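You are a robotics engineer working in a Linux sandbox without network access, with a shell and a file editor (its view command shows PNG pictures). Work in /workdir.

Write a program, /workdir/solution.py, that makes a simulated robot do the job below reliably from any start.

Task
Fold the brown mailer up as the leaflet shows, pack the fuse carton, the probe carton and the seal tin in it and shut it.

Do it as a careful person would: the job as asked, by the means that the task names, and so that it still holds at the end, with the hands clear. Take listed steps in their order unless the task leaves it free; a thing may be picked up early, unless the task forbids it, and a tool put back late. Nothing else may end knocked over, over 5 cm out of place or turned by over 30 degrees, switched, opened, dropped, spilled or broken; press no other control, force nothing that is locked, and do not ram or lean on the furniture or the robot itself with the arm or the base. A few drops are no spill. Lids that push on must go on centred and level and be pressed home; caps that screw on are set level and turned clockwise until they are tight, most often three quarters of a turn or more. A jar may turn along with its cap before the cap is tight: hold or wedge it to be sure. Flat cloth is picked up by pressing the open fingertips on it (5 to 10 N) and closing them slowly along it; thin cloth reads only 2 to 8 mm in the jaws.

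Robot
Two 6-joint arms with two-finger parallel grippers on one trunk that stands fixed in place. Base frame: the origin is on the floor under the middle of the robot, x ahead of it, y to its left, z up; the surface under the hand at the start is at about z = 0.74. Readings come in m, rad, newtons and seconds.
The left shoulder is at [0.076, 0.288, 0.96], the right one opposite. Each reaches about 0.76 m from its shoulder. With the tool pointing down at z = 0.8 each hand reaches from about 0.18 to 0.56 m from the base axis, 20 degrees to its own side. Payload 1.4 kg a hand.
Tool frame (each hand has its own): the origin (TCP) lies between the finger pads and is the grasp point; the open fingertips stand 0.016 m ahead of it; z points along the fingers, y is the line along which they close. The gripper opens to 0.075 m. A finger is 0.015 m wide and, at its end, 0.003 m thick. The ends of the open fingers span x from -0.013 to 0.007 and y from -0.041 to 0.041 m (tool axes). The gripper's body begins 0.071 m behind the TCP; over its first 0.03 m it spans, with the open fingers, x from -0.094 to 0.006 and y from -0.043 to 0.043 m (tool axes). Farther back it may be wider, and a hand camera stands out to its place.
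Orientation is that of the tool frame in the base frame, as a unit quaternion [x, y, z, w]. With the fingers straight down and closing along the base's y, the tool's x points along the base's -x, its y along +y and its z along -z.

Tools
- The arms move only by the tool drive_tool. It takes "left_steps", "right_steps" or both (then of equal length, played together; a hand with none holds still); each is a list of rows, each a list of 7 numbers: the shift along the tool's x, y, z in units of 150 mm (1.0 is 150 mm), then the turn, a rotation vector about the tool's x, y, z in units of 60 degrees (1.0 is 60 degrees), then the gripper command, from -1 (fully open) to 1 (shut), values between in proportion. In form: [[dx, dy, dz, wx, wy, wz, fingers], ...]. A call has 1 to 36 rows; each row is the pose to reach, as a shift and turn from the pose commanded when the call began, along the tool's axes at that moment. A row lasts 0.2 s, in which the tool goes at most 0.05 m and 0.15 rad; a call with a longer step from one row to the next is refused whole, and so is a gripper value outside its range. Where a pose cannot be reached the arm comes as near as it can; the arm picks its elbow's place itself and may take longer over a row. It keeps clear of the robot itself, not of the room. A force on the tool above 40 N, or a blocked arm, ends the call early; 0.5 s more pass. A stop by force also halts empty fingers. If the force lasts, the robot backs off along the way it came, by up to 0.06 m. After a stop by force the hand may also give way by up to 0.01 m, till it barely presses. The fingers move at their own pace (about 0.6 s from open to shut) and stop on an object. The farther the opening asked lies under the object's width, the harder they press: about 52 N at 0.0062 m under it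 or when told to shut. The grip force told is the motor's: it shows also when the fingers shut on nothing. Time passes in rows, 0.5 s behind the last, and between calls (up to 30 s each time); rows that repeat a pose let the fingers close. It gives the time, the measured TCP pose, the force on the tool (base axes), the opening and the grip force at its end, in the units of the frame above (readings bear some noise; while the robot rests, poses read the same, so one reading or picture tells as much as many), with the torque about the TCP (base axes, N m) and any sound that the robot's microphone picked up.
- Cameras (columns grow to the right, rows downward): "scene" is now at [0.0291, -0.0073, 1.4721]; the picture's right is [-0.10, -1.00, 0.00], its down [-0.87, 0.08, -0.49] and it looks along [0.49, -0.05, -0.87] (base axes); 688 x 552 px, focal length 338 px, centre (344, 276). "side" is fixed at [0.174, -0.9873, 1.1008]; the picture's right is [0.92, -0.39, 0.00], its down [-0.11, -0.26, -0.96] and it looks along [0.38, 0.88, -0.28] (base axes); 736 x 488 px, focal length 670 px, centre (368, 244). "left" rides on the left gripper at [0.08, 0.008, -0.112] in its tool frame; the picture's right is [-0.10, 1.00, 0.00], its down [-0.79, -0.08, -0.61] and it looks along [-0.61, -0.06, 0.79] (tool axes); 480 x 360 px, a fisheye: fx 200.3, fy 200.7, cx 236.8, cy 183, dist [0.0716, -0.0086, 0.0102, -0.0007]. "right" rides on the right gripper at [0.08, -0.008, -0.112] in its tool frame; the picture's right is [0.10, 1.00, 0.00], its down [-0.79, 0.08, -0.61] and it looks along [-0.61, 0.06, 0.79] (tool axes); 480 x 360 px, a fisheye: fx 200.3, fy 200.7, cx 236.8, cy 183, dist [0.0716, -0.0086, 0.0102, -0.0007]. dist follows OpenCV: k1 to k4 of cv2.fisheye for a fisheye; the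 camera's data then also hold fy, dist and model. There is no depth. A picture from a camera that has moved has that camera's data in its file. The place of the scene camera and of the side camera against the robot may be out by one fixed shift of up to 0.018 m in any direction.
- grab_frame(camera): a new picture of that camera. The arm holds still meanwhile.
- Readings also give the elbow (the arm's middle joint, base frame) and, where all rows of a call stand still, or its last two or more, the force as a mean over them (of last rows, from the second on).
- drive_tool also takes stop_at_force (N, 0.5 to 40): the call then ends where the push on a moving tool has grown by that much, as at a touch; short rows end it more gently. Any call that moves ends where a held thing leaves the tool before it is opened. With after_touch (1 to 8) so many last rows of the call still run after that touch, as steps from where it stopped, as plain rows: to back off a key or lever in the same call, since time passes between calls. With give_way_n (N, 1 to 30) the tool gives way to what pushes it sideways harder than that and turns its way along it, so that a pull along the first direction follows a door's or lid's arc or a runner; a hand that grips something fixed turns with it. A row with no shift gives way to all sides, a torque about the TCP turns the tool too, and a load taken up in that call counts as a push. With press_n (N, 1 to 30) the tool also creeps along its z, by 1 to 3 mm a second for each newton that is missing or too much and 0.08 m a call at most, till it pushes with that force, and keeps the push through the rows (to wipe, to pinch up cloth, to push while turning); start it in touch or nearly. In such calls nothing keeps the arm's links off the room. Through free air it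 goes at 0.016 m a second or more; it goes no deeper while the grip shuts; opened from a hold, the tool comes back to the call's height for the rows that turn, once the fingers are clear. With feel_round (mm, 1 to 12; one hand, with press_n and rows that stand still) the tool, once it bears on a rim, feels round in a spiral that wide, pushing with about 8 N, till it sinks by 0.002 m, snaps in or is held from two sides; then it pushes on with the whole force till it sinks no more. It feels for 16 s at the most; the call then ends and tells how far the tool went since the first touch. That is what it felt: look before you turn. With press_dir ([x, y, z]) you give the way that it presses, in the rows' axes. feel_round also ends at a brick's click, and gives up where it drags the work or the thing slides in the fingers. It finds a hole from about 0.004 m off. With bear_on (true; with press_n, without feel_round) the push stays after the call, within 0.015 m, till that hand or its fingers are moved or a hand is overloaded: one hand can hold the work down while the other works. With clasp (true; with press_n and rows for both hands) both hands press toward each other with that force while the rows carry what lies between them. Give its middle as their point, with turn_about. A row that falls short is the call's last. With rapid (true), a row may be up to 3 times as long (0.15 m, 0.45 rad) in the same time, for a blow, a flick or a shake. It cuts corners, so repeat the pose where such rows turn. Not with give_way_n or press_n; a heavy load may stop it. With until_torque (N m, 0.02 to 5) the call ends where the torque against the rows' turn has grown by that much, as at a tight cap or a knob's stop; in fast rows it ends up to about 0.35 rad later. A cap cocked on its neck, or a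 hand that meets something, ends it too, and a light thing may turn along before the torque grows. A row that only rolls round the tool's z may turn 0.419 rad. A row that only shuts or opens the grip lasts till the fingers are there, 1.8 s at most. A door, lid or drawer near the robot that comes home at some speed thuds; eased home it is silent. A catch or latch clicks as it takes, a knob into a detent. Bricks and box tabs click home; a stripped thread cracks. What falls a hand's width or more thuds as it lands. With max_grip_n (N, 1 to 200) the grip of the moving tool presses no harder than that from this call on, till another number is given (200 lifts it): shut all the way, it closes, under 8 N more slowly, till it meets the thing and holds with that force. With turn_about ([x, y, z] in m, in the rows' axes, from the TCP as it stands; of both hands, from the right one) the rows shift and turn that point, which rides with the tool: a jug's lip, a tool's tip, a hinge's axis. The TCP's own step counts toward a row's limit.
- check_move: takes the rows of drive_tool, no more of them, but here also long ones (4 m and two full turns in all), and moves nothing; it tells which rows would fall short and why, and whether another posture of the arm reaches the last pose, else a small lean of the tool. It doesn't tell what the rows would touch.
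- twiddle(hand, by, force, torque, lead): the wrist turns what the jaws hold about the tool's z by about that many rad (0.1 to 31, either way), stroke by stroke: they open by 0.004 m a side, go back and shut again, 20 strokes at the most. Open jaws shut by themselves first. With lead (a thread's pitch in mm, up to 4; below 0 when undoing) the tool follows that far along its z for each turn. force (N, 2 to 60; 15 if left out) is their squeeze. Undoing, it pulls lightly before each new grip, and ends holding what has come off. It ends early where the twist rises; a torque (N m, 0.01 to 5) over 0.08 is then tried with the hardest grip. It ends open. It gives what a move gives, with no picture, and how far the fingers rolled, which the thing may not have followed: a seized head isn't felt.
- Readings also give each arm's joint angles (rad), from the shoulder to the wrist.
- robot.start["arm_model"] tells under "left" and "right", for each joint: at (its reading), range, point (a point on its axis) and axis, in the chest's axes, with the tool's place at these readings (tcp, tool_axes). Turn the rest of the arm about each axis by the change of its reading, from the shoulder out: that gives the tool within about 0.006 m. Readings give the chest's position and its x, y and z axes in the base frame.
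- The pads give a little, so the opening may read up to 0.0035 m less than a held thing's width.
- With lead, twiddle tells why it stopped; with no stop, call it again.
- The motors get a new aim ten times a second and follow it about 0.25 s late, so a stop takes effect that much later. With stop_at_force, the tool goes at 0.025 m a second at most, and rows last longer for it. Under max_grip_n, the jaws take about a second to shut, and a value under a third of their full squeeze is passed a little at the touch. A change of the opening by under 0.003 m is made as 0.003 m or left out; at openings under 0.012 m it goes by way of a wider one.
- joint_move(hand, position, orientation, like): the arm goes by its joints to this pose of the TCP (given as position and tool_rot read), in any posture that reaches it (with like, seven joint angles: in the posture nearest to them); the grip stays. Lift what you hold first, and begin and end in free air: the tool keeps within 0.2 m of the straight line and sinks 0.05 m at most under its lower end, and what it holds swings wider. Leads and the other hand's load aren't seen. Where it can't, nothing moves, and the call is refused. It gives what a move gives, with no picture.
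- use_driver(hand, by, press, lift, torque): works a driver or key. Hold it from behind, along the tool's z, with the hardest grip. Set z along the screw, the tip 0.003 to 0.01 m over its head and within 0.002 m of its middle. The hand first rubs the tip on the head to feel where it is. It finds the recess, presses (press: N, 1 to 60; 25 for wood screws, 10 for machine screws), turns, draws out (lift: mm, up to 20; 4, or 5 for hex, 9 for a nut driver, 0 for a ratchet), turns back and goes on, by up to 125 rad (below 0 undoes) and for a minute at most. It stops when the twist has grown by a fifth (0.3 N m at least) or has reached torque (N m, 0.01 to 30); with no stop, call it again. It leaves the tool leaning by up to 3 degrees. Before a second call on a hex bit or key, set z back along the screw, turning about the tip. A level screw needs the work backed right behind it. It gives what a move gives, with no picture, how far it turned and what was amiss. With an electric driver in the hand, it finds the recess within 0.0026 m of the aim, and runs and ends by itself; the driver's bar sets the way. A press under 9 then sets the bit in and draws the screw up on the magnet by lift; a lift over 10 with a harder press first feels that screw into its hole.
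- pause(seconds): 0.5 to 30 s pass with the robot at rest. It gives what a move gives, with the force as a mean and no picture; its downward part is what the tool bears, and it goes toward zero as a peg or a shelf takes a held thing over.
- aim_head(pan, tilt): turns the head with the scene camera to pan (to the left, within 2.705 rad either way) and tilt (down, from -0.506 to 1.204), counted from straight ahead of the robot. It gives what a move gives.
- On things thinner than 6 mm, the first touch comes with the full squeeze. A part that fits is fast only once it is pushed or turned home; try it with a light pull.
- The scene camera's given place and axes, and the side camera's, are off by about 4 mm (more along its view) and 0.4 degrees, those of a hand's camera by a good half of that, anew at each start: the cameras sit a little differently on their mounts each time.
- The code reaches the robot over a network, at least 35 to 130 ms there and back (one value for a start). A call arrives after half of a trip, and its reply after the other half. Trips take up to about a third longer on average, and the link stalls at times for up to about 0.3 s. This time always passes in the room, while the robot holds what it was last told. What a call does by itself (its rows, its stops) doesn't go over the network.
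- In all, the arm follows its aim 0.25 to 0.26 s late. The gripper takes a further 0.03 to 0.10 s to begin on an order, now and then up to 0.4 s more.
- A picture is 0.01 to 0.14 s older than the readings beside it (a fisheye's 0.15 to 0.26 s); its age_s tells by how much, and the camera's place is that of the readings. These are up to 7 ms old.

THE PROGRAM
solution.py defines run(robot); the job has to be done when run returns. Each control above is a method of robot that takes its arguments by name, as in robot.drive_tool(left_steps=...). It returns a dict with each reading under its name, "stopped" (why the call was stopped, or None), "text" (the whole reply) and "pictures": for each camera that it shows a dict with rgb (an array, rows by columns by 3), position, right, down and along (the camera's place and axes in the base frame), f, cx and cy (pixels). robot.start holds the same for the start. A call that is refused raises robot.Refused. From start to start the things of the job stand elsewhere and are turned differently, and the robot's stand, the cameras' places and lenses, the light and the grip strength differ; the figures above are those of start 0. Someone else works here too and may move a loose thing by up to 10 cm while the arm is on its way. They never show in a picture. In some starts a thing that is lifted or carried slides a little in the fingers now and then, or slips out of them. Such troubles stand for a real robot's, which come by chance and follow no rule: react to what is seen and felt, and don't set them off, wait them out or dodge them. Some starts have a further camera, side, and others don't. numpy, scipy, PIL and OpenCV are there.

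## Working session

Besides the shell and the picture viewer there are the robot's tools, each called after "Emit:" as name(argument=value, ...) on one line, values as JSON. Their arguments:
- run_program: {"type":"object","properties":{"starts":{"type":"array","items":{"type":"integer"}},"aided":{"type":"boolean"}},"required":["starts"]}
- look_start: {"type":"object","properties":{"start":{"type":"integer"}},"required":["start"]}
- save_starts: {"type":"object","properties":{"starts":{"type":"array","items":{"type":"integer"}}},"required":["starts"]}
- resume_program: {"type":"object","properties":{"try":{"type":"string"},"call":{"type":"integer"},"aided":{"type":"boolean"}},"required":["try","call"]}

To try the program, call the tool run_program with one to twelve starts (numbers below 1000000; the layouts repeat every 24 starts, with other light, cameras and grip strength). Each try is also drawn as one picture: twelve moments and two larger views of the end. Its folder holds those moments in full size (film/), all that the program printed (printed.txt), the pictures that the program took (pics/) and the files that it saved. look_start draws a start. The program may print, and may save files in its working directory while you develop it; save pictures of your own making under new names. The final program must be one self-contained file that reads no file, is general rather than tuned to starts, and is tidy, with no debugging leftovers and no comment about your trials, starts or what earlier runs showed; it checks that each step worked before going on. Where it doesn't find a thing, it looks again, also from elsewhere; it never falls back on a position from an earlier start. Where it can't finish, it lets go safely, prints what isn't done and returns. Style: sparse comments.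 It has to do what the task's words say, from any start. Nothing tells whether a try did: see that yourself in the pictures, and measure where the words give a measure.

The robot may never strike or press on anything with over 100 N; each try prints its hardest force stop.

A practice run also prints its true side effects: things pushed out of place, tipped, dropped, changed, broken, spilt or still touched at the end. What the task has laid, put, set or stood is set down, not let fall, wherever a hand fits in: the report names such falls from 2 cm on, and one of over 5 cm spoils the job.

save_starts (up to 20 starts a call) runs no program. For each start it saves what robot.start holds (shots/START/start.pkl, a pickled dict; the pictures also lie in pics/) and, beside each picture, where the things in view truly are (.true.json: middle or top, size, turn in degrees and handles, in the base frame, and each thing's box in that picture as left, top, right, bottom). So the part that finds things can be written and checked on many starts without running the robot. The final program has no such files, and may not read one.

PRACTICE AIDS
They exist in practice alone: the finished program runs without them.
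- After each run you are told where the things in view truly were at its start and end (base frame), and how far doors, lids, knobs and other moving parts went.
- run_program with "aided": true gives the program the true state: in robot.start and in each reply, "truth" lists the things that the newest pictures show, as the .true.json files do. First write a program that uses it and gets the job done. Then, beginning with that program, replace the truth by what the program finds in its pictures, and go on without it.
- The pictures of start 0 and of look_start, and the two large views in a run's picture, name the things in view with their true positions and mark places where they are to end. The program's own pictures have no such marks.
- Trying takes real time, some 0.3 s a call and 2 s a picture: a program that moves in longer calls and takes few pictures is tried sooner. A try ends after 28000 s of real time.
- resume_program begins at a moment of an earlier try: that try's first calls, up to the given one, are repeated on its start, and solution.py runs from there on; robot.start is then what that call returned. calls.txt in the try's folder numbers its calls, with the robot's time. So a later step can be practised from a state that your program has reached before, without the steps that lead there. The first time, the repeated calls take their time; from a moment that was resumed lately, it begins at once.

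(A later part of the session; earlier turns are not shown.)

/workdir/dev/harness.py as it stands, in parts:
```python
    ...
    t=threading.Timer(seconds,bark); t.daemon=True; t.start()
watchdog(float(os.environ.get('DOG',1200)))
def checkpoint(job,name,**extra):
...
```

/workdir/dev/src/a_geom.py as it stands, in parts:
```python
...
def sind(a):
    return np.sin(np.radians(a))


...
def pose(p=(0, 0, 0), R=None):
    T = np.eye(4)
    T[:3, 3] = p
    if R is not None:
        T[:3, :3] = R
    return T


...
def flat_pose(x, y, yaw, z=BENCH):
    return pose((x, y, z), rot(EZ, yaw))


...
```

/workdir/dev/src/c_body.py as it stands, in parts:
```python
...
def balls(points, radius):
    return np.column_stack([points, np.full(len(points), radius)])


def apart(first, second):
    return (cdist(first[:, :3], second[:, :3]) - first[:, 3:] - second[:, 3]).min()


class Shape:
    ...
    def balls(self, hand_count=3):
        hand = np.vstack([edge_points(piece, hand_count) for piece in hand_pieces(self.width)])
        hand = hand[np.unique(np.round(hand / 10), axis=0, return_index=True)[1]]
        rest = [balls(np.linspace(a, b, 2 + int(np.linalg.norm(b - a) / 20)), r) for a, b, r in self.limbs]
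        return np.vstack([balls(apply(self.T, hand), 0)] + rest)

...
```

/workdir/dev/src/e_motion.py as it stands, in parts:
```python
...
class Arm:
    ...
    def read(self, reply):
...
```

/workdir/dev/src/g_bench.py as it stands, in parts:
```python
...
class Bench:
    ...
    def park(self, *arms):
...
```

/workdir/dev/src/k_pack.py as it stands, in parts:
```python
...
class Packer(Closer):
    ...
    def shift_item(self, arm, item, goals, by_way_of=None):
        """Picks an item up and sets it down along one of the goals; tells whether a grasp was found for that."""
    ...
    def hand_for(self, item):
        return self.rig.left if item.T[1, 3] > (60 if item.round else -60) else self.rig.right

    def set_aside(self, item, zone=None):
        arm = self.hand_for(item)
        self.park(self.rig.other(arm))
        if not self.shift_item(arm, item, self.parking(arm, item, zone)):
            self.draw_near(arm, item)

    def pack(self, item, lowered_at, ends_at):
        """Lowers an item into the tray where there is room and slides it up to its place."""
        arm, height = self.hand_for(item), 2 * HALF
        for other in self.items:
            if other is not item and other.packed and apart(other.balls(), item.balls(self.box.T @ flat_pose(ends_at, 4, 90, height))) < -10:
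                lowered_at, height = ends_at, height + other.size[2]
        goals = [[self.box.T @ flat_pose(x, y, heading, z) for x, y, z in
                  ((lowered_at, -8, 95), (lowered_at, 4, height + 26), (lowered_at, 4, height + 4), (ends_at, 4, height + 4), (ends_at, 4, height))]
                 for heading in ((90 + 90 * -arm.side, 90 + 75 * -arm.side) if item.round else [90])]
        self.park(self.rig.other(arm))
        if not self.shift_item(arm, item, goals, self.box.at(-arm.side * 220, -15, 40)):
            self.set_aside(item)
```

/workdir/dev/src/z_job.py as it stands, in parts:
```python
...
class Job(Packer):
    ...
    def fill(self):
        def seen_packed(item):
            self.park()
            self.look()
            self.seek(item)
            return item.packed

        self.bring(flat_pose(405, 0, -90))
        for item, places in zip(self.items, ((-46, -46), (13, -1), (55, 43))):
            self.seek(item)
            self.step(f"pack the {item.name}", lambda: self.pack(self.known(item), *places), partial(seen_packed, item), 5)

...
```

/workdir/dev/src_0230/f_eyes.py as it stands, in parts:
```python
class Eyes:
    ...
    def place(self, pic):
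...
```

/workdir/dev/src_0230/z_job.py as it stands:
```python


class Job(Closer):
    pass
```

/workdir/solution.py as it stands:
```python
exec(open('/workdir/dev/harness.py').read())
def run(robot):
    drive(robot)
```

```bash
cd /workdir/dev; python3 - <<'E'
p='src/k_pack.py';s=open(p).read()
i=s.index('    def pack(self, item')
s=s[:i]+'''    def pack(self, item, lowered_at, ends_at):
        """Lowers an item into the tray where there is room and slides it up to its place.

        The tin is taken across the tray and goes in tilted, which keeps the wrist off the upright lid."""
        arm, height = self.hand_for(item), 2 * HALF
        heading, y, tilt = (180, 20, 18) if item.round else (90, 4, 0)
        for other in self.items:
            if other is not item and other.packed and apart(other.balls(), item.balls(self.box.T @ flat_pose(ends_at, y, 90, height))) < -10:
                lowered_at, height = ends_at, height + other.size[2]
        height += item.size[1] / 2 * sind(tilt)
        way = ((lowered_at, y - 12 - 0.7 * tilt, 95), (lowered_at, y - tilt / 3, height + 26), (lowered_at, y, height + 4),
               (ends_at, y, height + 4), (ends_at, y, height))
        goal = [self.box.T @ pose(place, rot(EX, tilt) @ rot(EZ, heading)) for place in way]
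        self.park(self.rig.other(arm))
        if not self.shift_item(arm, item, [goal], self.box.at(-arm.side * 220, -15, 40)):
            self.set_aside(item)
'''
open(p,'w').write(s)
p='src/z_job.py';s=open(p).read()
s=s.replace("((-46, -46), (13, -1), (55, 43))","((-38, -46), (13, -1), (55, 43))")
open(p,'w').write(s)
E
cat src/h_fold.py src/j_close.py
```

```text
LIMIT = 140.0
PALM_EDGE = (3, 0, -58)


def finger(place, R, inward, width, toward, force=(0, 0, 0)):
    """The aim that puts the inner edge of the open gripper's outer fingertip at a place."""
    corner = -2.5 + 8.5 * np.tanh(6 * R[:, 0] @ toward)
    return aim_at(place, R, width, (corner, -np.sign(R[:, 1] @ inward) * width / 2, 16), force)


def rolled(m):
    return {name + SIDE[m]: 90.0 for name in ("outer", "top", "inner", "front_ear", "back_ear")}


class Folder(Bench):
    """The ways of holding, lifting and folding the card.

    A stance gives the hand's heading, its lean from the vertical and the side of its camera, in the mailer's
    frame; mirror is -1 where the mailer's left and right are to be swapped."""

    def axes(self, mirror, *stances):
        def way(angle):
            return self.box.dir(mirror * cosd(angle), sind(angle))

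        return [pointing(way(heading), lean, way(camera)) for heading, lean, camera in stances]

    def hold(self, arm, x, y, keys, force, *shapes):
        """Presses the card onto the bench at a place, clear of the shapes that the mailer is to take."""
        place = self.box.at(x, y, 2 * HALF)
        if arm.engaged and np.linalg.norm(arm.spot() - place) < 12:
            return
        self.park(self.rig.other(arm))
        self.free(arm)
        aim, = self.stroke(arm, [(lambda R: fingertip(place, R, -EZ), self.around(arm, *shapes))], keys, want=5)
        self.approach(arm, aim, 30 * unit(EZ - aim.T[:3, 2]))
        self.move(arm, aim, aim.but(force=-force * EZ), speed=40)

    def brace(self, arm, push):
        """Lets the other hand, if it holds the card down, lean against a push that this one is to make."""
        holder = self.rig.other(arm)
        if holder.aim.force[2] < -5:
            self.move(holder, holder.aim.but(force=holder.aim.force * EZ - 0.4 * push * (1, 1, 0)))

    def pry(self, arm, panel, edge, angles, push, keys):
        """Lifts a lying panel by friction: a fingertip bears on its edge and takes it up until its creases give."""
        flat = self.box
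        inward = -flat.dir(*PANELS[panel][2])
        stations = []
        for t in np.linspace(0, 1, 7) ** 1.3:
            box = flat.but({k: flat.angles[k] + t * (a - flat.angles[k]) for k, a in angles.items()})
            F = box.frames()[panel]
            force = push * min(1, 1.75 - 1.25 * t) * (-F[:3, :3] @ vec(*PANELS[panel][2], 0) + 0.25 * min(1, 2.5 * t) * F[:3, 2])
            stations.append((partial(finger, apply(F, (*edge, 0.5)), inward=inward, width=45, toward=-EZ, force=force),
                             self.around(arm, box, touched=[name for k in angles for name in offspring(k)])))
        way = self.stroke(arm, stations, keys, freedom=(0, 0.5, 0))
        first = way[0].but(force=-3 * EZ)
        self.approach(arm, first.shifted(-7 * inward), 25 * EZ)
        self.move(arm, first.shifted(-7 * inward), speed=20)
        self.brace(arm, push * inward)
        self.move(arm, first.shifted(4 * inward), first.shifted(4 * inward).but(force=4.5 * inward - 3 * EZ), speed=20)
        self.note("pry in", arm)
        miss = arm.spot() - first.spot()
        if miss @ inward < 9:
            way = [aim.shifted(miss) for aim in way]
            self.move(arm, way[0].but(force=way[0].force - 2 * EZ), *way[1:], speed=40)
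            self.note("pry up", arm)
        off = arm.aim.but(force=(0, 0, 0))
        self.move(arm, off, off.shifted(-12 * unit(arm.aim.force) + 4 * EZ), speed=50)
        self.brace(arm, np.zeros(3))
        self.withdraw(arm, 10 * EZ - 40 * inward)
        self.box = flat.but({k: max(flat.angles[k], 0.5 * (a - 18)) for k, a in angles.items()})

    def resistance(self, box, crease, panel, spot):
        """The push on a panel that keeps its crease folded as in box."""
        point, axis = crease_line(crease)
        frames = box.frames()
        normal, F = frames[panel][:3, 2], frames[crease]
        lever = cross(apply(frames[panel], (*spot, 0)) - apply(F, point), normal) @ (F[:3, :3] @ axis)
        strain = np.clip((box.angles[crease] - self.box.angles[crease]) / 28, 0, 1)
        return strain * (0.45 + 0.011 * box.angles[crease]) * crease_length(crease) / max(lever, 40) * normal

    def sweep_way(self, arm, crease, panel, spot, angles, keys, bent=None):
        """Aims for the shut fingertips that push a panel round its crease through the given angles."""
        stations = []
        for a in angles:
            box = self.box.but({crease: a} | (bent or {}))
            F, force = box.frames()[panel], self.resistance(box, crease, panel, spot)
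            stations.append((partial(fingertip, apply(F, (*spot, 0)), toward=F[:3, 2], force=force),
                             self.around(arm, box, touched=offspring(crease))))
        return self.stroke(arm, stations, keys)

    def crease(self, arm, crease, panel, spot, keys, dwell, end=LIMIT, bent=None, drag=0.0):
        """Folds a panel as far as it goes and keeps it there, so that it springs back to about upright."""
        angles = np.linspace(self.box.angles[crease] - 6, end, 12)
        way = self.sweep_way(arm, crease, panel, spot, angles, keys, bent)
        way = [aim.but(force=aim.force - drag * np.linalg.norm(aim.force) * EZ) for aim in way]
        out = unit(way[0].spot() - way[1].spot()) - way[0].T[:3, 2]
        self.approach(arm, way[0], 22 * unit(out * (1, 1, 0) + max(out[2], 0) * EZ))
        self.fold_along(arm, way, angles, crease, dwell)

    def fold_along(self, arm, way, angles, crease, dwell):
        if np.linalg.norm(way[-1].force) > 4:
            self.brace(arm, way[-4].force)
        self.move(arm, *way, way[-1].but(force=1.2 * way[-1].force), speed=60)
        self.note("creased", arm)
        for seconds in np.diff(np.r_[np.arange(0, dwell, 30), dwell]):
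            self.rig.take(self.robot.pause(seconds=float(seconds)))
        rest = 0.6 * angles[-1] - 8 + 0.9 * np.sqrt(dwell)
        back = [aim.but(force=aim.force * max(a - rest, 0) / (angles[-1] - rest))
                for aim, a in zip(way, angles) if a > rest - 22]
        self.move(arm, *back[::-1], speed=80)
        self.box = self.box.but({crease: rest})
        self.withdraw(arm)

    def get_under(self, arm, crease, panel, spot, angles, keys, bent=None):
        """Slips the open gripper's outer finger under a raised edge; gives the aims that take it round a crease."""
        inward, stations = -self.box.dir(*PANELS[panel][2]), []
        for a in angles:
            share = min(1, (a - angles[0]) / 25)
            box = self.box.but({crease: a} | {k: self.box.angles[k] * (1 - share) + b * share for k, b in (bent or {}).items()})
            F = box.frames()[panel]
            place, force = apply(F, (*spot, 0 if stations else -10)), self.resistance(box, crease, panel, spot)
            place[2] = max(place[2], BENCH + 4)
            stations.append((partial(finger, place, inward=inward, width=36, toward=F[:3, 2] - EZ, force=force),
                             self.around(arm, box, touched=offspring(crease))))
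        way = self.stroke(arm, stations, keys, freedom=(0.5, 0.5, 0.5))
        outside = way[0].shifted(-26 * inward + 2 * EZ)
        self.approach(arm, outside, 25 * EZ - 10 * inward)
        self.move(arm, outside, way[0], speed=30)
        self.note("under", arm)
        return way

    def leaning(self, m, inward, rearward):
        """Axes for a hand at a side wall, its fingers tilted toward the middle and toward the lid."""
        return axes(self.box.dir(-m * np.tan(np.radians(inward)), np.tan(np.radians(rearward)), -1), self.box.dir(0, -1))

    def side_shape(self, arm, m, rise, first, second):
        """The inner wall's frame with a side folded so, and the things around the hand then."""
        outer, top, inner, *ears = rolled(m)
        box = self.box.but({outer: rise, top: first, inner: second} | {k: max(rise, self.box.angles[k]) for k in ears})
        return box.frames()[inner], self.around(arm, box, touched=rolled(m))

    def break_top(self, arm, m):
        """Pushes a raised side close above its top crease, so that this one gives before the inner wall's does."""
        up, first, second = (self.box.angles[k] for k in list(rolled(m))[:3])
        course = [(rise, first + 2 * t, second + 2 * t, t) for rise, t in zip(np.linspace(up - 12, 88, 5), np.linspace(0, 2.5, 5))]
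        course += [(90, fold, second + 12, 7.5) for fold in np.linspace(first + 22, 100, 4)]
        stations = []
        for *shape, push in course:
            F, things = self.side_shape(arm, m, *shape)
            force = push * (F[:3, 2] if sum(shape) < 170 else self.box.dir(-0.15 * m, 0, -1.1))
            stations.append((partial(fingertip, apply(F, (m * (INNER_X + 16), -8, 0)), toward=F[:3, 2], force=force), things))
        way = self.stroke(arm, stations, [self.leaning(m, *tilts) for tilts in ((58, 28), (48, 33), (20, 33))])
        self.approach(arm, way[0], self.box.dir(m * 25, 0, 5))
        self.move(arm, *way[:6], speed=40, still=3)
        self.note("top loaded", arm)
        self.move(arm, *way[6:], speed=40, still=8)
        self.note("top broken", arm)
        off = way[-1].but(force=(0, 0, 0))
        self.move(arm, off, off.shifted(self.box.dir(m * 25, 0, 35)), off.shifted(self.box.dir(m * 75, 0, 60)))
        self.box, arm.engaged = self.box.but(dict(zip(rolled(m), (48, 42, second + 12)))), False

    def roll_way(self, arm, m):
        """Aims with which the inner finger rolls a side's inner wall over the ears while the outer one backs the wall."""
        up, first, second = (self.box.angles[k] for k in list(rolled(m))[:3])
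        course = [(up - 9, first - 3, second - 3)] + [(up + t * (88 - up), first + 20 * t, second + 12 * t) for t in np.linspace(0, 1, 4)]
        for fold in np.linspace(first + second + 32, 180, 7)[1:]:
            top = np.interp(fold, (first + second + 32, 160, 180), (first + 20, 90, 64))
            course.append((90, top, fold - top))

        def straddle(place, backing, force, R):
            across = R[:, 1] * np.sign(R[:, 1] @ self.box.dir(m, 0))
            width = np.clip(((backing - place) @ across).max(), 0, OPEN)
            return finger(place, R, self.box.dir(m, 0), width, -EZ, force)

        stations, keys = [], []
        for rise, top, inner in course:
            (F, things), turn = self.side_shape(arm, m, rise, top, inner), rise + top + inner
            place = apply(F, (m * (INNER_X + np.interp(turn, (195, 270), (50, 42))), -8, 0))
            wall, clear = self.box.but({"outer" + SIDE[m]: rise}), np.interp(turn, (150, 180, 240), (90, 16, 0))
            backing = [wall.on("outer" + SIDE[m], m * (FLOOR_X + h), -8, -clear) for h in (min(place[2] - BENCH, WALL), WALL + 1)]
            force = np.interp(rise - up, (0, 30), (0, 1)) * np.interp(turn, (115, 200), (1.5, 3)) * F[:3, 2]
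            stations.append((partial(straddle, place, np.array(backing), force if turn < 180 else force * EZ), things))
            keys.append(self.leaning(m, np.interp(turn, (55, 143, 210, 270), (53, 27, 3, -5)), 34))
        return self.stroke(arm, stations, keys[::5], freedom=(0.3, 0.5, 0.2))

    def roll_in(self, arm, m):
        """Rolls a side's inner wall over the ears; tells whether the jaws have ended astride the wall."""
        way = self.roll_way(arm, m)
        self.approach(arm, way[0], 25 * unit(way[0].spot() - way[1].spot() + 5 * EZ))
        for part, tag in ((way[:5], "half"), (way[5:9], "more"), (way[9:], "rolled")):
            done = self.move(arm, *part, speed=40, still=2)
            self.note(tag, arm)
            if not done:
                return False
        return True

    def astride(self, arm, wall, width, force=0.0, lift=0.0):
        """The aim for jaws astride the front wall (0) or a rolled side (1 or -1), with the palm on its top."""
        if wall:
            place, heading = (wall * (100.5 - np.clip(width, 10, 18) / 2), -22), (0, 1)
        else:
            place, heading = (-arm.side * 55, -FLOOR_Y), (arm.side, 0)
        way = self.box.dir(*heading)
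        return aim_at(self.box.at(*place, WALL + 4 + lift), pointing(way, 38, -way), width, PALM_EDGE, -force * EZ)

    def hold_wall(self, arm, wall, goal=None):
        """Takes a wall in the jaws, slides the mailer to a pose if one is given, and presses it on the bench."""
        above = self.astride(arm, wall, 36.0)
        self.approach(arm, above, 55 * EZ - 30 * above.T[:3, 2])
        self.move(arm, self.astride(arm, wall, 0.0, 0, 3), still=5, max_grip_n=25)
        if goal is not None:
            way = []
            for T in swing(self.box.T, goal):
                self.box = self.box.but(T=T)
                way.append(self.astride(arm, wall, 0.0, 0, 3))
            self.move(arm, *way, speed=70)
        self.move(arm, self.astride(arm, wall, 0.0, 13), speed=30, still=2)

    def seat(self, arm, m):
        """With the jaws astride a rolled side, presses its top with the palm and shuts them till the tabs drop in."""
        clicks = self.rig.clicks
        self.move(arm, self.astride(arm, m, 18.0, 0, 10), self.astride(arm, m, 18.0), speed=30)
        self.note("astride", arm)
        for press, squeeze in ((18, 8), (24, 14), (10, 25)):
            self.move(arm, self.astride(arm, m, 18.0, press), speed=30, still=2, max_grip_n=200)
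            self.note("palm on", arm)
            self.move(arm, self.astride(arm, m, 0.0, press), speed=30, still=8, max_grip_n=squeeze)
            self.note("shut", arm)
            self.move(arm, self.astride(arm, m, 0.0, 26), speed=30, still=3)
            self.note("pressed", arm)
            if self.rig.clicks >= clicks + 2:
                break
        self.free(arm)
        self.box = self.box.but(rolled(m))
        return self.rig.clicks > clicks

    def hold_ears(self, arm, m, stance, out=44.0, force=11.0):
        """Lays a finger across each ear of one side and draws them down and together, which rights both walls."""
        edge = np.interp(out, (36, 58), (125.5, 113))
        R, way = self.axes(-m, stance)[0], []
        for t in np.linspace(0, 1, 4):
            box = self.box.but({wall: self.box.angles[wall] * (1 - t) + 93 * t for wall in ("front", "back")})
            a, b = (box.on(wall + "_ear" + SIDE[m], m * (EAR_X + out), side * edge, HALF) for wall, side in (("front", -1), ("back", 1)))
            way.append(aim_at((a + b) / 2, R, min((b - a) @ box.dir(0, 1) - 7, OPEN), (6, 0, 0), -(0.6 + 0.4 * t) * force * EZ))
        self.approach(arm, way[0], 30 * EZ)
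        self.move(arm, way[0].but(force=(0, 0, 0)), way[0], speed=20)
        self.note("on ears", arm)
        self.move(arm, *way[1:], speed=8, still=3)
        self.note("ears held", arm)
        self.box = box.but({"front": 90, "back": 90})

    def grip(self, arm, force):
        self.rig.move({arm: [arm.aim.but(width=0.0)]}, speed=50, still=6, max_grip_n=force)

    def let_go(self, arm, width):
        self.rig.move({arm: [arm.aim.but(width=width)]}, speed=50, still=2, max_grip_n=200)

    def lead_by_tuck(self, arm, goal):
        """Takes the upright tuck flap in the jaws and slides the mailer to a pose by it."""
        m = arm.side
        hand = pose((-m * 62, 292, HALF), axes(vec(m * sind(57), -cosd(57), 0), vec(-m * cosd(57), -sind(57), 0)))
        boxes = [self.box.but(T=T) for T in swing(self.box.T, goal)]
        way = [Aim(box.frames()["tuck"] @ hand, 0.0) for box in boxes]
        self.approach(arm, way[0].but(width=50.0), -55 * way[0].T[:3, 2])
        self.grip(arm, 20)
        self.move(arm, *way[1:], speed=90)
        self.box = boxes[-1]
        self.let_go(arm, 50.0)
        self.withdraw(arm, -55 * arm.aim.T[:3, 2])

    def note(self, *words):
        pass


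class Closer(Folder):
    """The ways of folding the lid's flaps and shutting it."""

    def fold_wing(self, arm, m, keys):
        """Folds a wing nearly onto the lid, so that it springs back to a right angle."""
        wing, angles = "wing" + SIDE[m], np.linspace(self.box.angles["wing" + SIDE[m]] - 10, 163, 14)
        stations = []
        for a in angles:
            box = self.box.but({wing: a, "lid": self.box.angles["lid"] + np.interp(a, (0, 25, 90, 150), (0, 10, 3, -3))})
            F, force = box.frames()[wing], self.resistance(box, wing, wing, (m * 132, 190))
            stations.append((partial(fingertip, apply(F, (m * 132, 190, 0)), toward=F[:3, 2], force=force),
                             self.around(arm, box, touched=[wing])))
        way = self.stroke(arm, stations, keys)
        self.approach(arm, way[0], 30 * unit(unit(way[0].spot() - way[1].spot()) - way[0].T[:3, 2]))
        self.move(arm, *way[:4], speed=50)
        self.note("wing broken", arm)
        self.move(arm, *way[4:8], speed=50)
        self.note("wing square", arm)
        self.move(arm, *way[8:], way[-1].but(force=1.2 * way[-1].force), speed=50)
        self.rig.take(self.robot.pause(seconds=8.0))
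        self.note("wing creased", arm)
        back = [aim.but(force=aim.force * max(a - 95, 0) / 70) for aim, a in zip(way, angles) if a > 65]
        self.move(arm, *back[::-1], speed=80)
        self.box = self.box.but({wing: 93})
        self.withdraw(arm)

    def fold_tuck(self, arm, keys):
        """Presses the tuck flap's edge toward the lid's crease, which folds the flap and leaves the lid standing."""
        x, start, stations = -arm.side * 25, self.box.angles["tuck"], []
        for a in np.linspace(start, 106, 10):
            box = self.box.but({"tuck": a})
            place = box.on("tuck", x, TUCK_END - 1)
            force = min(4.5, 2 + (a - start) / 6) * unit(box.on("lid", x, LID_Y) - place)
            stations.append((partial(fingertip, place, toward=-EZ, force=force), self.around(arm, box, touched=["tuck"])))
        way = self.stroke(arm, stations, keys, freedom=(1, 0.2, 0.2))
        self.approach(arm, way[0], 25 * EZ)
        self.move(arm, *way[:4], speed=40)
        self.note("tuck bent", arm)
        self.move(arm, *way[4:], speed=40, still=5)
        self.note("tuck creased", arm)
        self.move(arm, *[aim.but(force=aim.force * share) for aim, share in zip(way[:4:-1], (1, 0.6, 0.3, 0, 0))], speed=50)
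        self.box = self.box.but({"tuck": 60})
        self.withdraw(arm, 45 * EZ)

    def lower_lid(self, arm, keys, end, force=0.0):
        """Presses on the corner between lid and tuck flap, steeply enough that the mailer doesn't slide."""
        x, start, stations = -arm.side * 15, self.box.angles["lid"], []
        for a in np.linspace(start, end, 10):
            box = self.box.but({"lid": a})
            place = box.on("lid", x, TUCK_Y) + 9 * max(cosd(a + box.angles["tuck"]), 0) * EZ
            lean = np.interp(a, (20, 70), (15, 0))
            push = min(6, (90 + 8 * min(a - start, 20)) / (120 * sind(a + lean)))
            stations.append((partial(fingertip, place, toward=-EZ, force=push * box.dir(0, -sind(lean), -cosd(lean))),
                             self.around(arm, box, touched=offspring("lid"))))
        way = self.stroke(arm, stations, keys, freedom=(1, 0.3, 0.3))
        self.approach(arm, way[0], 25 * EZ)
        self.move(arm, *way[:4], speed=40)
        self.note("lid going", arm)
        self.move(arm, *way[4:], way[-1].but(force=way[-1].force - force * EZ), speed=40, still=5)
        self.note("lid down", arm)
        self.box = self.box.but({"lid": 0.6 * end})
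        self.move(arm, *[aim.but(force=(0, 0, 0)) for aim in way[:3:-1]], speed=50)
        self.withdraw(arm, 40 * EZ)

    def back_up(self, arm, keys):
        """Lays the fingers against the back wall, just under the lid's crease."""
        place, forward = self.box.at(-arm.side * 8, FLOOR_Y + 3, WALL - 6), self.box.dir(0, -1)
        aim, = self.stroke(arm, [(lambda R: fingertip(place, R, forward), self.around(arm, touched=["back", "lid"]))], keys)
        self.approach(arm, aim, 30 * unit(-forward - aim.T[:3, 2]))
        self.move(arm, aim, speed=30)

    def tuck_in(self, arm):
        """With the jaws astride the lid's edge, one finger pushes the tuck flap in and the other takes the lid down."""
        lid, tuck = self.box.angles["lid"], self.box.angles["tuck"]
        course = [(lid, tuck - 12)] + [(lid + min(1, 2 * t) * (48 - lid), tuck + t * (113 - tuck)) for t in np.linspace(0, 1, 6)]
        course += [(a, 113) for a in (53, 58, 63, 68)]
        stations, backward = [], self.box.dir(0, 1)
        for a, b in course:
            box = self.box.but({"lid": a, "tuck": b})
            normal, place = box.frames()["tuck"][:3, 2], box.on("tuck", 0, TUCK_Y + 33)
            force = (0.1 * max(b - tuck, 0) + 1.0 * (b > tuck)) * normal + 0.09 * max(a - 48, 0) * box.frames()["lid"][:3, 2]
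            stations.append((partial(finger, place, inward=backward, width=41.0, toward=-EZ, force=force),
                             self.around(arm, box, touched=["tuck", "lid"])))
        keys = [axes(self.box.dir(0.36 * arm.side, slope, -1), self.box.dir(-arm.side, 0)) for slope in (0.4, 0.45, 0.67)]
        way = self.stroke(arm, stations, keys, want=3, freedom=(0.5, 0.2, 0.1))
        self.approach(arm, way[0], 25 * EZ)
        backer = self.rig.other(arm)
        braces = [backer.aim.but(force=-0.7 * aim.force * (1, 1, 0)) for aim in way]
        for part, tag in ((slice(0, 4), "tuck going"), (slice(4, 7), "tuck square"), (slice(7, 9), "tuck at wall"), (slice(9, 11), "tuck in")):
            self.rig.move({arm: way[part], backer: braces[part]}, speed=30, still=2)
            self.note(tag, arm)
        off = way[-1].but(force=(0, 0, 0))
        self.rig.move({arm: [off.but(width=60.0), off.shifted(self.box.dir(0, -10, 55)).but(width=60.0)], backer: braces[:1] * 2}, speed=40)
        self.box, arm.engaged = self.box.but({"lid": 67, "tuck": 101}), False

    def press_shut(self, arm, keys, force):
        x, stations = -arm.side * 15, []
        for a in np.linspace(self.box.angles["lid"] - 5, 90, 5):
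            box = self.box.but({"lid": a, "tuck": 90 + 0.5 * (90 - a)})
            stations.append((partial(fingertip, box.on("lid", x, TUCK_Y - 18), toward=-EZ, force=-2 * EZ),
                             self.around(arm, box, touched=offspring("lid") + ["front"])))
        way = self.stroke(arm, stations, keys)
        self.approach(arm, way[0], 30 * EZ)
        self.move(arm, *way, speed=30)
        self.note("lid low", arm)
        self.move(arm, way[-1].but(force=-force * EZ), speed=30, still=10)
        self.note("lid pressed", arm)
        self.box = box
        self.withdraw(arm, 45 * EZ)
```

```bash
cd /workdir/dev; (ALL=1 OMP_NUM_THREADS=1 DOG=500 timeout 520 python3 mock.py 23 | tail -12) & (ALL=1 OMP_NUM_THREADS=1 DOG=500 timeout 520 python3 mock.py 10 | tail -12 > /tmp/m10.txt); wait; cat /tmp/m10.txt
```

```text
== DONE 3 calibrating real 13
== DONE 4 the back wall real 17
== DONE 5 turning the mailer real 18
== DONE 6 the front wall real 23
== DONE 7 the right ears real 28
== DONE 8 the left ears real 33
== DONE 9 the right side real 38
== DONE 10 the left side real 44
== DONE 11 packing real 56
   stroke right room 3 bend 0 [(132, 28, 0), (129, 30, 0), (118, 37, 0)]
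== DONE 12 shutting the lid real 69
 cpu 68.71725797653198
   stroke left room 4 bend 27 [(13, 59, -93), (49, 38, -78), (72, 29, -67)]
== DONE 8 the left ears real 32
== DONE 9 the right side real 37
== DONE 10 the left side real 43
== DONE 11 packing real 49
   stroke right room 3 bend 0 [(132, 28, 0), (129, 30, 0), (118, 37, 0)]
== FAILED shutting the lid Failed('could not press the lid shut')
  File "/workdir/dev/src/z_job.py", line 29, in step
    raise Failed(f"could not {what}")

park KeyError('side')
 cpu 59.87886333465576
```

```bash
cd /workdir/dev; sed -i "s/os.environ.get('DOG',1200)/os.environ.get('DOG',3000)/" harness.py; cat ../solution.py; tail -8 /tmp/mock10/out.txt | cut -c1-200; (OMP_NUM_THREADS=1 DOG=500 timeout 520 python3 mock.py 0 | tail -12) & (OMP_NUM_THREADS=1 DOG=500 timeout 520 python3 mock.py 7 | tail -12 > /tmp/m10.txt); wait; cat /tmp/m10.txt
```

```text
exec(open('/workdir/dev/harness.py').read())
def run(robot):
    drive(robot)
[528] lid low r at [ 15.2 -32.   80.6] off [ 0. -0. -0.] push [ 0.8 -0.7  2. ] felt [0. 0. 0.] w 0.0
[529] lid pressed r at [ 15.2 -32.   80.6] off [ 0. -0. -0.] push [ 0.8 -0.7  2. ] felt [0. 0. 0.] w 0.0
[532] fit  m=0.96 n=216 [410.3   0.7 740. ] -90.3 | true [] None lid=56~1(nan)
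== FAILED shutting the lid Failed('could not press the lid shut')
  File "/workdir/dev/src/z_job.py", line 29, in step
    raise Failed(f"could not {what}")

park KeyError('side')
stand [ 690. -200.] -100.0 limits [ 192.   752.  -661.5  700. ] doubt [np.float64(2.3), np.float64(2.6)]
   stroke right room 3 bend 0 [(132, 28, 0), (129, 30, 0), (118, 37, 0)]
 cpu 59.7604603767395
stand [ 570. -110.] -72.0 limits [ 185.   745.  -557.1  700. ] doubt [np.float64(3.4), np.float64(2.5)]
   stroke right room 4 bend 26 [(167, 59, -87), (131, 38, -102), (108, 29, -113)]
   stroke left room 3 bend 14 [(13, 59, -93), (49, 38, -78), (72, 29, -67)]
   stroke right room 3 bend 0 [(132, 28, 0), (129, 30, 0), (118, 37, 0)]
 cpu 62.182340145111084
```

Emit:
run_program(starts=[23,10,0,7], aided=true)

```text
start 23: the program ran to its end; ended at 1163 s after 627 calls; force stops 0; side effects: none; picture: runs/048_start23/film.png
truly, at the start (base frame, m): brown mailer middle [0.431, 0.051, 0.741], turned 2.0 degrees; fuse carton middle [0.232, 0.382, 0.748], turned 14.0 degrees; brown mailer inside top [0.431, 0.055, 0.743], turned 2.0 degrees; probe carton middle [0.26, 0.316, 0.75], turned -177.0 degrees; seal tin middle [0.248, -0.416, 0.748], turned -86.0 degrees; brown mailer left front ear middle [0.311, -0.047, 0.741], turned to -0.0 degrees (shut 90.0, open 0.0); brown mailer left lid wing middle [0.313, 0.237, 0.741], turned to 0.0 degrees (shut 90.0, open 0.0); brown mailer left back ear middle [0.305, 0.141, 0.741], turned to 0.0 degrees (shut 90.0, open 0.0); brown mailer left wall top middle [0.261, 0.046, 0.741], turned to 0.0 degrees (shut 90.0, open 0.0); brown mailer left inner wall middle [0.224, 0.045, 0.741], turned to 0.0 degrees (shut 90.0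, open 0.0); brown mailer left outer wall middle [0.298, 0.047, 0.741], turned to 0.0 degrees (shut 90.0, open 0.0); brown mailer lid middle [0.425, 0.24, 0.741], turned to -0.0 degrees (shut 90.0, open 0.0); brown mailer front wall middle [0.433, -0.045, 0.741], turned to 0.0 degrees (shut 90.0, open 0.0); brown mailer back wall middle [0.428, 0.146, 0.741], turned to -0.0 degrees (shut 90.0, open 0.0); brown mailer tuck flap middle [0.423, 0.33, 0.741], turned to -0.0 degrees (shut 90.0, open 0.0); brown mailer right lid wing middle [0.538, 0.244, 0.741], turned to 0.0 degrees (shut 90.0, open 0.0)
truly, at the end (base frame, m): brown mailer middle [0.41, -0.002, 0.741], turned -91.0 degrees; fuse carton middle [0.232, 0.382, 0.748], turned 14.0 degrees; brown mailer inside top [0.414, -0.002, 0.743], turned -91.0 degrees; probe carton middle [0.412, 0.042, 0.753], turned 178.0 degrees; seal tin middle [0.248, -0.416, 0.748], turned -86.0 degrees
truly, parts that move: brown mailer left front ear turns from 90 (shut) to 0 (open) degrees: -0 at the start, -1.1 to 144.4 on the way, 89.6 at the end; brown mailer left lid wing turns from 90 (shut) to 0 (open) degrees: 0 at the start, 0 to 0.1 on the way, 0.1 at the end; brown mailer left back ear turns from 90 (shut) to 0 (open) degrees: 0 at the start, -1.2 to 141.2 on the way, 89.6 at the end; brown mailer left wall top turns from 90 (shut) to 0 (open) degrees: 0 at the start, 0 to 98.3 on the way, 80.5 at the end; brown mailer left inner wall turns from 90 (shut) to 0 (open) degrees: 0 at the start, 0 to 109.2 on the way, 98.8 at the end; brown mailer left outer wall turns from 90 (shut) to 0 (open) degrees: 0 at the start, 0 to 90.4 on the way, 89.7 at the end; brown mailer lid turns from 90 (shut) to 0 (open) degrees: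 -0 at the start, -0.3 to 12.9 on the way, -0.2 at the end; brown mailer front wall turns from 90 (shut) to 0 (open) degrees: 0 at the start, 0 to 137.5 on the way, 89.8 at the end

start 10: the program ran to its end; ended at 1243 s after 643 calls; force stops 0; side effects: none; picture: runs/048_start10/film.png
truly, at the start (base frame, m): brown mailer middle [0.389, 0.022, 0.741], turned -112.0 degrees; fuse carton middle [0.289, 0.376, 0.748], turned 46.0 degrees; brown mailer inside top [0.393, 0.021, 0.743], turned -112.0 degrees; probe carton middle [0.585, 0.377, 0.75], turned 176.0 degrees; seal tin middle [0.393, -0.28, 0.748], turned -73.0 degrees; brown mailer left front ear middle [0.347, 0.171, 0.741], turned to -0.0 degrees (shut 90.0, open 0.0); brown mailer left inner wall middle [0.465, 0.214, 0.741], turned to 0.0 degrees (shut 90.0, open 0.0); brown mailer left wall top middle [0.452, 0.18, 0.741], turned to 0.0 degrees (shut 90.0, open 0.0); brown mailer left outer wall middle [0.438, 0.145, 0.741], turned to 0.0 degrees (shut 90.0, open 0.0); brown mailer front wall middle [0.3, 0.057, 0.741], turned to 0.0 degrees (shut 90.0, open 0.0); brown mailer left back ear middle [0.522, 0.101, 0.741], turned to 0.0 degrees (shut 90.0, open 0.0); brown mailer right inner wall middle [0.313, -0.17, 0.741], turned to 0.0 degrees (shut 90.0, open 0.0); brown mailer back wall middle [0.478, -0.013, 0.741], turned to -0.0 degrees (shut 90.0, open 0.0); brown mailer right wall top middle [0.326, -0.136, 0.741], turned to 0.0 degrees (shut 90.0, open 0.0); brown mailer right back ear middle [0.431, -0.127, 0.741], turned to 0.0 degrees (shut 90.0, open 0.0); brown mailer right front ear middle [0.256, -0.057, 0.741], turned to -0.0 degrees (shut 90.0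, open 0.0)
truly, at the end (base frame, m): brown mailer middle [0.398, -0.009, 0.741], turned -92.0 degrees; fuse carton middle [0.411, -0.02, 0.751], turned -4.0 degrees; brown mailer inside top [0.402, -0.009, 0.743], turned -92.0 degrees; probe carton middle [0.405, 0.035, 0.753], turned 177.0 degrees; seal tin middle [0.334, -0.412, 0.748], turned -94.0 degrees
truly, parts that move: brown mailer left front ear turns from 90 (shut) to 0 (open) degrees: -0 at the start, -0.9 to 140.3 on the way, 89.6 at the end; brown mailer left inner wall turns from 90 (shut) to 0 (open) degrees: 0 at the start, 0 to 89.7 on the way, 88.4 at the end; brown mailer left wall top turns from 90 (shut) to 0 (open) degrees: 0 at the start, 0 to 99 on the way, 91 at the end; brown mailer left outer wall turns from 90 (shut) to 0 (open) degrees: 0 at the start, 0 to 90.4 on the way, 89.6 at the end; brown mailer front wall turns from 90 (shut) to 0 (open) degrees: 0 at the start, 0 to 138.3 on the way, 90.6 at the end; brown mailer left back ear turns from 90 (shut) to 0 (open) degrees: 0 at the start, -1.2 to 144.2 on the way, 89.6 at the end; brown mailer right inner wall turns from 90 (shut) to 0 (open) degrees: 0 at the start, 0 to 97.5 on the way, 88.5 at the end; brown mailer back wall turns from 90 (shut) to 0 (open) degrees: -0 at the start, -0 to 139.2 on the way, 90.4 at the end

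start 0: the program ran to its end; ended at 918 s after 521 calls; force stops 0; side effects: none; picture: runs/048_start0/film.png
truly, at the start (base frame, m): brown mailer middle [0.439, -0.097, 0.741], turned 163.0 degrees; fuse carton middle [0.487, 0.327, 0.748], turned -27.0 degrees; brown mailer inside top [0.438, -0.1, 0.743], turned 163.0 degrees; probe carton middle [0.5, 0.203, 0.75], turned 37.0 degrees; seal tin middle [0.513, -0.433, 0.748], turned 132.0 degrees; brown mailer right front ear middle [0.348, 0.029, 0.741], turned to -0.0 degrees (shut 90.0, open 0.0); brown mailer right wall top middle [0.276, -0.048, 0.741], turned to 0.0 degrees (shut 90.0, open 0.0); brown mailer right outer wall middle [0.312, -0.059, 0.741], turned to 0.0 degrees (shut 90.0, open 0.0); brown mailer right inner wall middle [0.241, -0.037, 0.741], turned to 0.0 degrees (shut 90.0, open 0.0); brown mailer front wall middle [0.466, -0.005, 0.741], turned to 0.0 degrees (shut 90.0, open 0.0); brown mailer right back ear middle [0.294, -0.152, 0.741], turned to 0.0 degrees (shut 90.0, open 0.0); brown mailer right lid wing middle [0.277, -0.246, 0.741], turned to 0.0 degrees (shut 90.0, open 0.0); brown mailer back wall middle [0.411, -0.188, 0.741], turned to -0.0 degrees (shut 90.0, open 0.0); brown mailer lid middle [0.385, -0.278, 0.741], turned to -0.0 degrees (shut 90.0, open 0.0); brown mailer left front ear middle [0.583, -0.041, 0.741], turned to -0.0 degrees (shut 90.0, open 0.0); brown mailer tuck flap middle [0.359, -0.365, 0.741], turned to -0.0 degrees (shut 90.0, open 0.0)
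truly, at the end (base frame, m): brown mailer middle [0.455, 0.022, 0.741], turned -83.0 degrees; fuse carton middle [0.352, 0.381, 0.748], turned 18.0 degrees; brown mailer inside top [0.459, 0.023, 0.743], turned -83.0 degrees; probe carton middle [0.359, 0.479, 0.75], turned 33.0 degrees; seal tin middle [0.513, -0.433, 0.748], turned 132.0 degrees; brown mailer left inner wall middle [0.428, 0.227, 0.742], turned to 0.0 degrees (shut 90.0, open 0.0)
truly, parts that move: brown mailer right front ear turns from 90 (shut) to 0 (open) degrees: -0 at the start, -7.5 to 140.8 on the way, 87.6 at the end; brown mailer right wall top turns from 90 (shut) to 0 (open) degrees: 0 at the start, 0 to 99.3 on the way, 70.9 at the end; brown mailer right outer wall turns from 90 (shut) to 0 (open) degrees: 0 at the start, 0 to 90.9 on the way, 46.1 at the end; brown mailer right inner wall turns from 90 (shut) to 0 (open) degrees: 0 at the start, 0 to 125 on the way, 111.6 at the end; brown mailer front wall turns from 90 (shut) to 0 (open) degrees: 0 at the start, 0 to 138.6 on the way, 82.3 at the end; brown mailer right back ear turns from 90 (shut) to 0 (open) degrees: 0 at the start, -1.2 to 142.4 on the way, 85.3 at the end; brown mailer right lid wing turns from 90 (shut) to 0 (open) degrees: 0 at the start, 0 to 0 on the way, 0 at the end; brown mailer back wall turns from 90 (shut) to 0 (open) degrees: -0 at the start, -0 to 137.4 on the way, 78.4 at the end

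start 7: the program ran to its end; ended at 1236 s after 659 calls; force stops 0; side effects: spare fuses broken; spare probe broken; picture: runs/048_start7/film.png
truly, at the start (base frame, m): brown mailer middle [0.367, 0.039, 0.741], turned 37.0 degrees; fuse carton middle [0.343, 0.433, 0.748], turned -144.0 degrees; brown mailer inside top [0.365, 0.042, 0.743], turned 37.0 degrees; probe carton middle [0.42, 0.349, 0.75], turned 92.0 degrees; seal tin middle [0.328, -0.216, 0.748], turned 68.0 degrees; brown mailer right lid wing middle [0.344, 0.259, 0.741], turned to 0.0 degrees (shut 90.0, open 0.0); brown mailer left outer wall middle [0.261, -0.04, 0.741], turned to 0.0 degrees (shut 90.0, open 0.0); brown mailer left back ear middle [0.213, 0.041, 0.741], turned to 0.0 degrees (shut 90.0, open 0.0); brown mailer left wall top middle [0.231, -0.062, 0.741], turned to 0.0 degrees (shut 90.0, open 0.0); brown mailer lid middle [0.254, 0.191, 0.741], turned to -0.0 degrees (shut 90.0, open 0.0); brown mailer tuck flap middle [0.2, 0.263, 0.741], turned to -0.0 degrees (shut 90.0, open 0.0); brown mailer left inner wall middle [0.202, -0.084, 0.741], turned to 0.0 degrees (shut 90.0, open 0.0); brown mailer back wall middle [0.31, 0.116, 0.741], turned to -0.0 degrees (shut 90.0, open 0.0); brown mailer right back ear middle [0.409, 0.188, 0.741], turned to 0.0 degrees (shut 90.0, open 0.0); brown mailer left front ear middle [0.325, -0.11, 0.741], turned to -0.0 degrees (shut 90.0, open 0.0); brown mailer front wall middle [0.424, -0.037, 0.741], turned to 0.0 degrees (shut 90.0, open 0.0)
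truly, at the end (base frame, m): brown mailer middle [0.407, -0.006, 0.741], turned -90.0 degrees; fuse carton middle [0.34, 0.481, 0.748], turned -146.0 degrees; brown mailer inside top [0.411, -0.006, 0.743], turned -90.0 degrees; probe carton middle [0.408, 0.036, 0.753], turned -1.0 degrees; seal tin middle [0.337, -0.415, 0.748], turned 46.0 degrees
truly, parts that move: brown mailer right lid wing turns from 90 (shut) to 0 (open) degrees: 0 at the start, 0 to 0.1 on the way, 0.1 at the end; brown mailer left outer wall turns from 90 (shut) to 0 (open) degrees: 0 at the start, 0 to 90.4 on the way, 89.6 at the end; brown mailer left back ear turns from 90 (shut) to 0 (open) degrees: 0 at the start, -1.2 to 140.8 on the way, 89.5 at the end; brown mailer left wall top turns from 90 (shut) to 0 (open) degrees: 0 at the start, 0 to 99.4 on the way, 89.8 at the end; brown mailer lid turns from 90 (shut) to 0 (open) degrees: -0 at the start, -0.6 to 12.8 on the way, -0.4 at the end; brown mailer tuck flap turns from 90 (shut) to 0 (open) degrees: -0 at the start, -0 to 46.8 on the way, 19.3 at the end; brown mailer left inner wall turns from 90 (shut) to 0 (open) degrees: 0 at the start, 0 to 108.7 on the way, 89.6 at the end; brown mailer back wall turns from 90 (shut) to 0 (open) degrees: -0 at the start, -0 to 138 on the way, 89.3 at the end
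```

```bash
cd /workdir/runs; for s in 23 10 0 7; do echo "=== $s"; grep -v "^\[" 048_start$s/out.txt | grep -v checkpoint | cut -c1-200 | uniq | head -50; done
```

```text
=== 23
== DONE 0 finding the things real 55
stand [632.5 -50. ] -108.0 limits [ 185.   745.  -497.1  644. ] doubt [np.float64(3.1), np.float64(2.6)]
== DONE 1 making room real 78
== DONE 2 placing the blank real 357
== DONE 3 calibrating real 389
== DONE 4 the back wall real 694
== DONE 5 turning the mailer real 724
== DONE 6 the front wall real 807
== DONE 7 the right ears real 903
== DONE 8 the left ears real 996
   ![460] heard: click, click
== DONE 9 the right side real 1287
   ![560] heard: click, click
== DONE 10 the left side real 1624
== FAILED packing Failed('could not pack the probe carton')
  File "/workdir/dev/src/z_job.py", line 29, in step
    raise Failed(f"could not {what}")

=== 10
== DONE 0 finding the things real 54
stand [ 650. -200.] -80.0 limits [ 185.   745.  -661.5  640. ] doubt [np.float64(2.7), np.float64(3.0)]
== DONE 1 making room real 73
   ![68] right hand out of reach, approached as far as the arm can: row 1 (row 1: the arm would meet the robot's body; short by 0.005 m and 0.017 rad)
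== DONE 2 placing the blank real 235
== DONE 3 calibrating real 264
== DONE 4 the back wall real 578
== DONE 5 turning the mailer real 607
== DONE 6 the front wall real 688
   stroke left room 5 bend 40 [(2, 40, -179)]
   stroke right room 12 bend 27 [(170, 60, -56), (158, 57, -76), (169, 40, -90)]
   stroke right room 4 bend 55 [(167, 59, -87), (131, 38, -102), (108, 29, -113)]
== DONE 7 the right ears real 798
== DONE 8 the left ears real 898
   ![428] heard: click, click
== DONE 9 the right side real 1165
   ![524] heard: click, click
== DONE 10 the left side real 1512
== FAILED packing Failed('could not pack the fuse carton')
  File "/workdir/dev/src/z_job.py", line 29, in step
    raise Failed(f"could not {what}")

=== 0
== DONE 0 finding the things real 55
stand [ 665.  -192.5] -95.0 limits [ 188.   748.  -658.9  594. ] doubt [np.float64(2.3), np.float64(2.7)]
== DONE 1 making room real 99
== DONE 2 placing the blank real 155
== DONE 3 calibrating real 175
== DONE 4 the back wall real 459
== DONE 5 turning the mailer real 488
   stroke right room 3 bend 22 [(100, 45, 0), (134, 50, -7), (164, 57, -14)]
== DONE 6 the front wall real 569
   stroke right room 4 bend 16 [(167, 59, -87), (131, 38, -102), (108, 29, -113)]
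== DONE 7 the right ears real 667
== DONE 8 the left ears real 759
   ![431] stopped in row 10 (right hand): the arm was blocked (hand on something outside); the commanded pose is now the measured one
   ![435] stopped in row 21 (right hand): the arm was blocked (hand on something outside); the commanded pose is now the measured one
   ![439] stopped in row 16 (right hand): the arm was blocked (hand on something outside); the commanded pose is now the measured one
   ![443] stopped in row 12 (right hand): the arm was blocked (hand on something outside); the commanded pose is now the measured one
   ![447] stopped in row 18 (right hand): the arm was blocked (hand on something outside); the commanded pose is now the measured one
   ![451] stopped in row 14 (right hand): the arm was blocked (hand on something outside); the commanded pose is now the measured one
   ![492] stopped in row 7 (right hand): the arm was blocked; the commanded pose is now the measured one
   ![500] stopped in row 4 (right hand): the arm was blocked; the commanded pose is now the measured one
   ![508] stopped in row 10 (right hand): the arm was blocked; the commanded pose is now the measured one
== FAILED the right side Failed('could not roll the right side in')
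  File "/workdir/dev/src/z_job.py", line 29, in step
    raise Failed(f"could not {what}")

=== 7
== DONE 0 finding the things real 57
stand [557.5 -95. ] -75.0 limits [ 185.   745.  -548.4  748. ] doubt [np.float64(3.4), np.float64(3.1)]
   ![70] heard: crack
   ![86] heard: crack
== DONE 1 making room real 121
   ![131] left hand out of reach, approached as far as the arm can: row 17 (row 17: the arm would meet the robot's body; short by 0.004 m and 0.0 rad)
   ![154] left hand out of reach, approached as far as the arm can: row 1 (row 1: the arm would meet the robot's body; short by 0.004 m and 0.0 rad)
== DONE 2 placing the blank real 360
== DONE 3 calibrating real 390
== DONE 4 the back wall real 696
== DONE 5 turning the mailer real 726
== DONE 6 the front wall real 807
== DONE 7 the right ears real 908
== DONE 8 the left ears real 1001
   ![465] stopped in row 4 (right hand): the held thing left the tool; the commanded pose is now the measured one
   ![484] heard: click, click
== DONE 9 the right side real 1302
   stroke right room 3 bend 6 [(168, 37, 5)]
   ![565] stopped in row 4 (left hand): the held thing left the tool; the commanded pose is now the measured one
   ![584] heard: click, click
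== DONE 10 the left side real 1663
== FAILED packing Failed('could not pack the probe carton')
  File "/workdir/dev/src/z_job.py", line 29, in step
    raise Failed(f"could not {what}")
```

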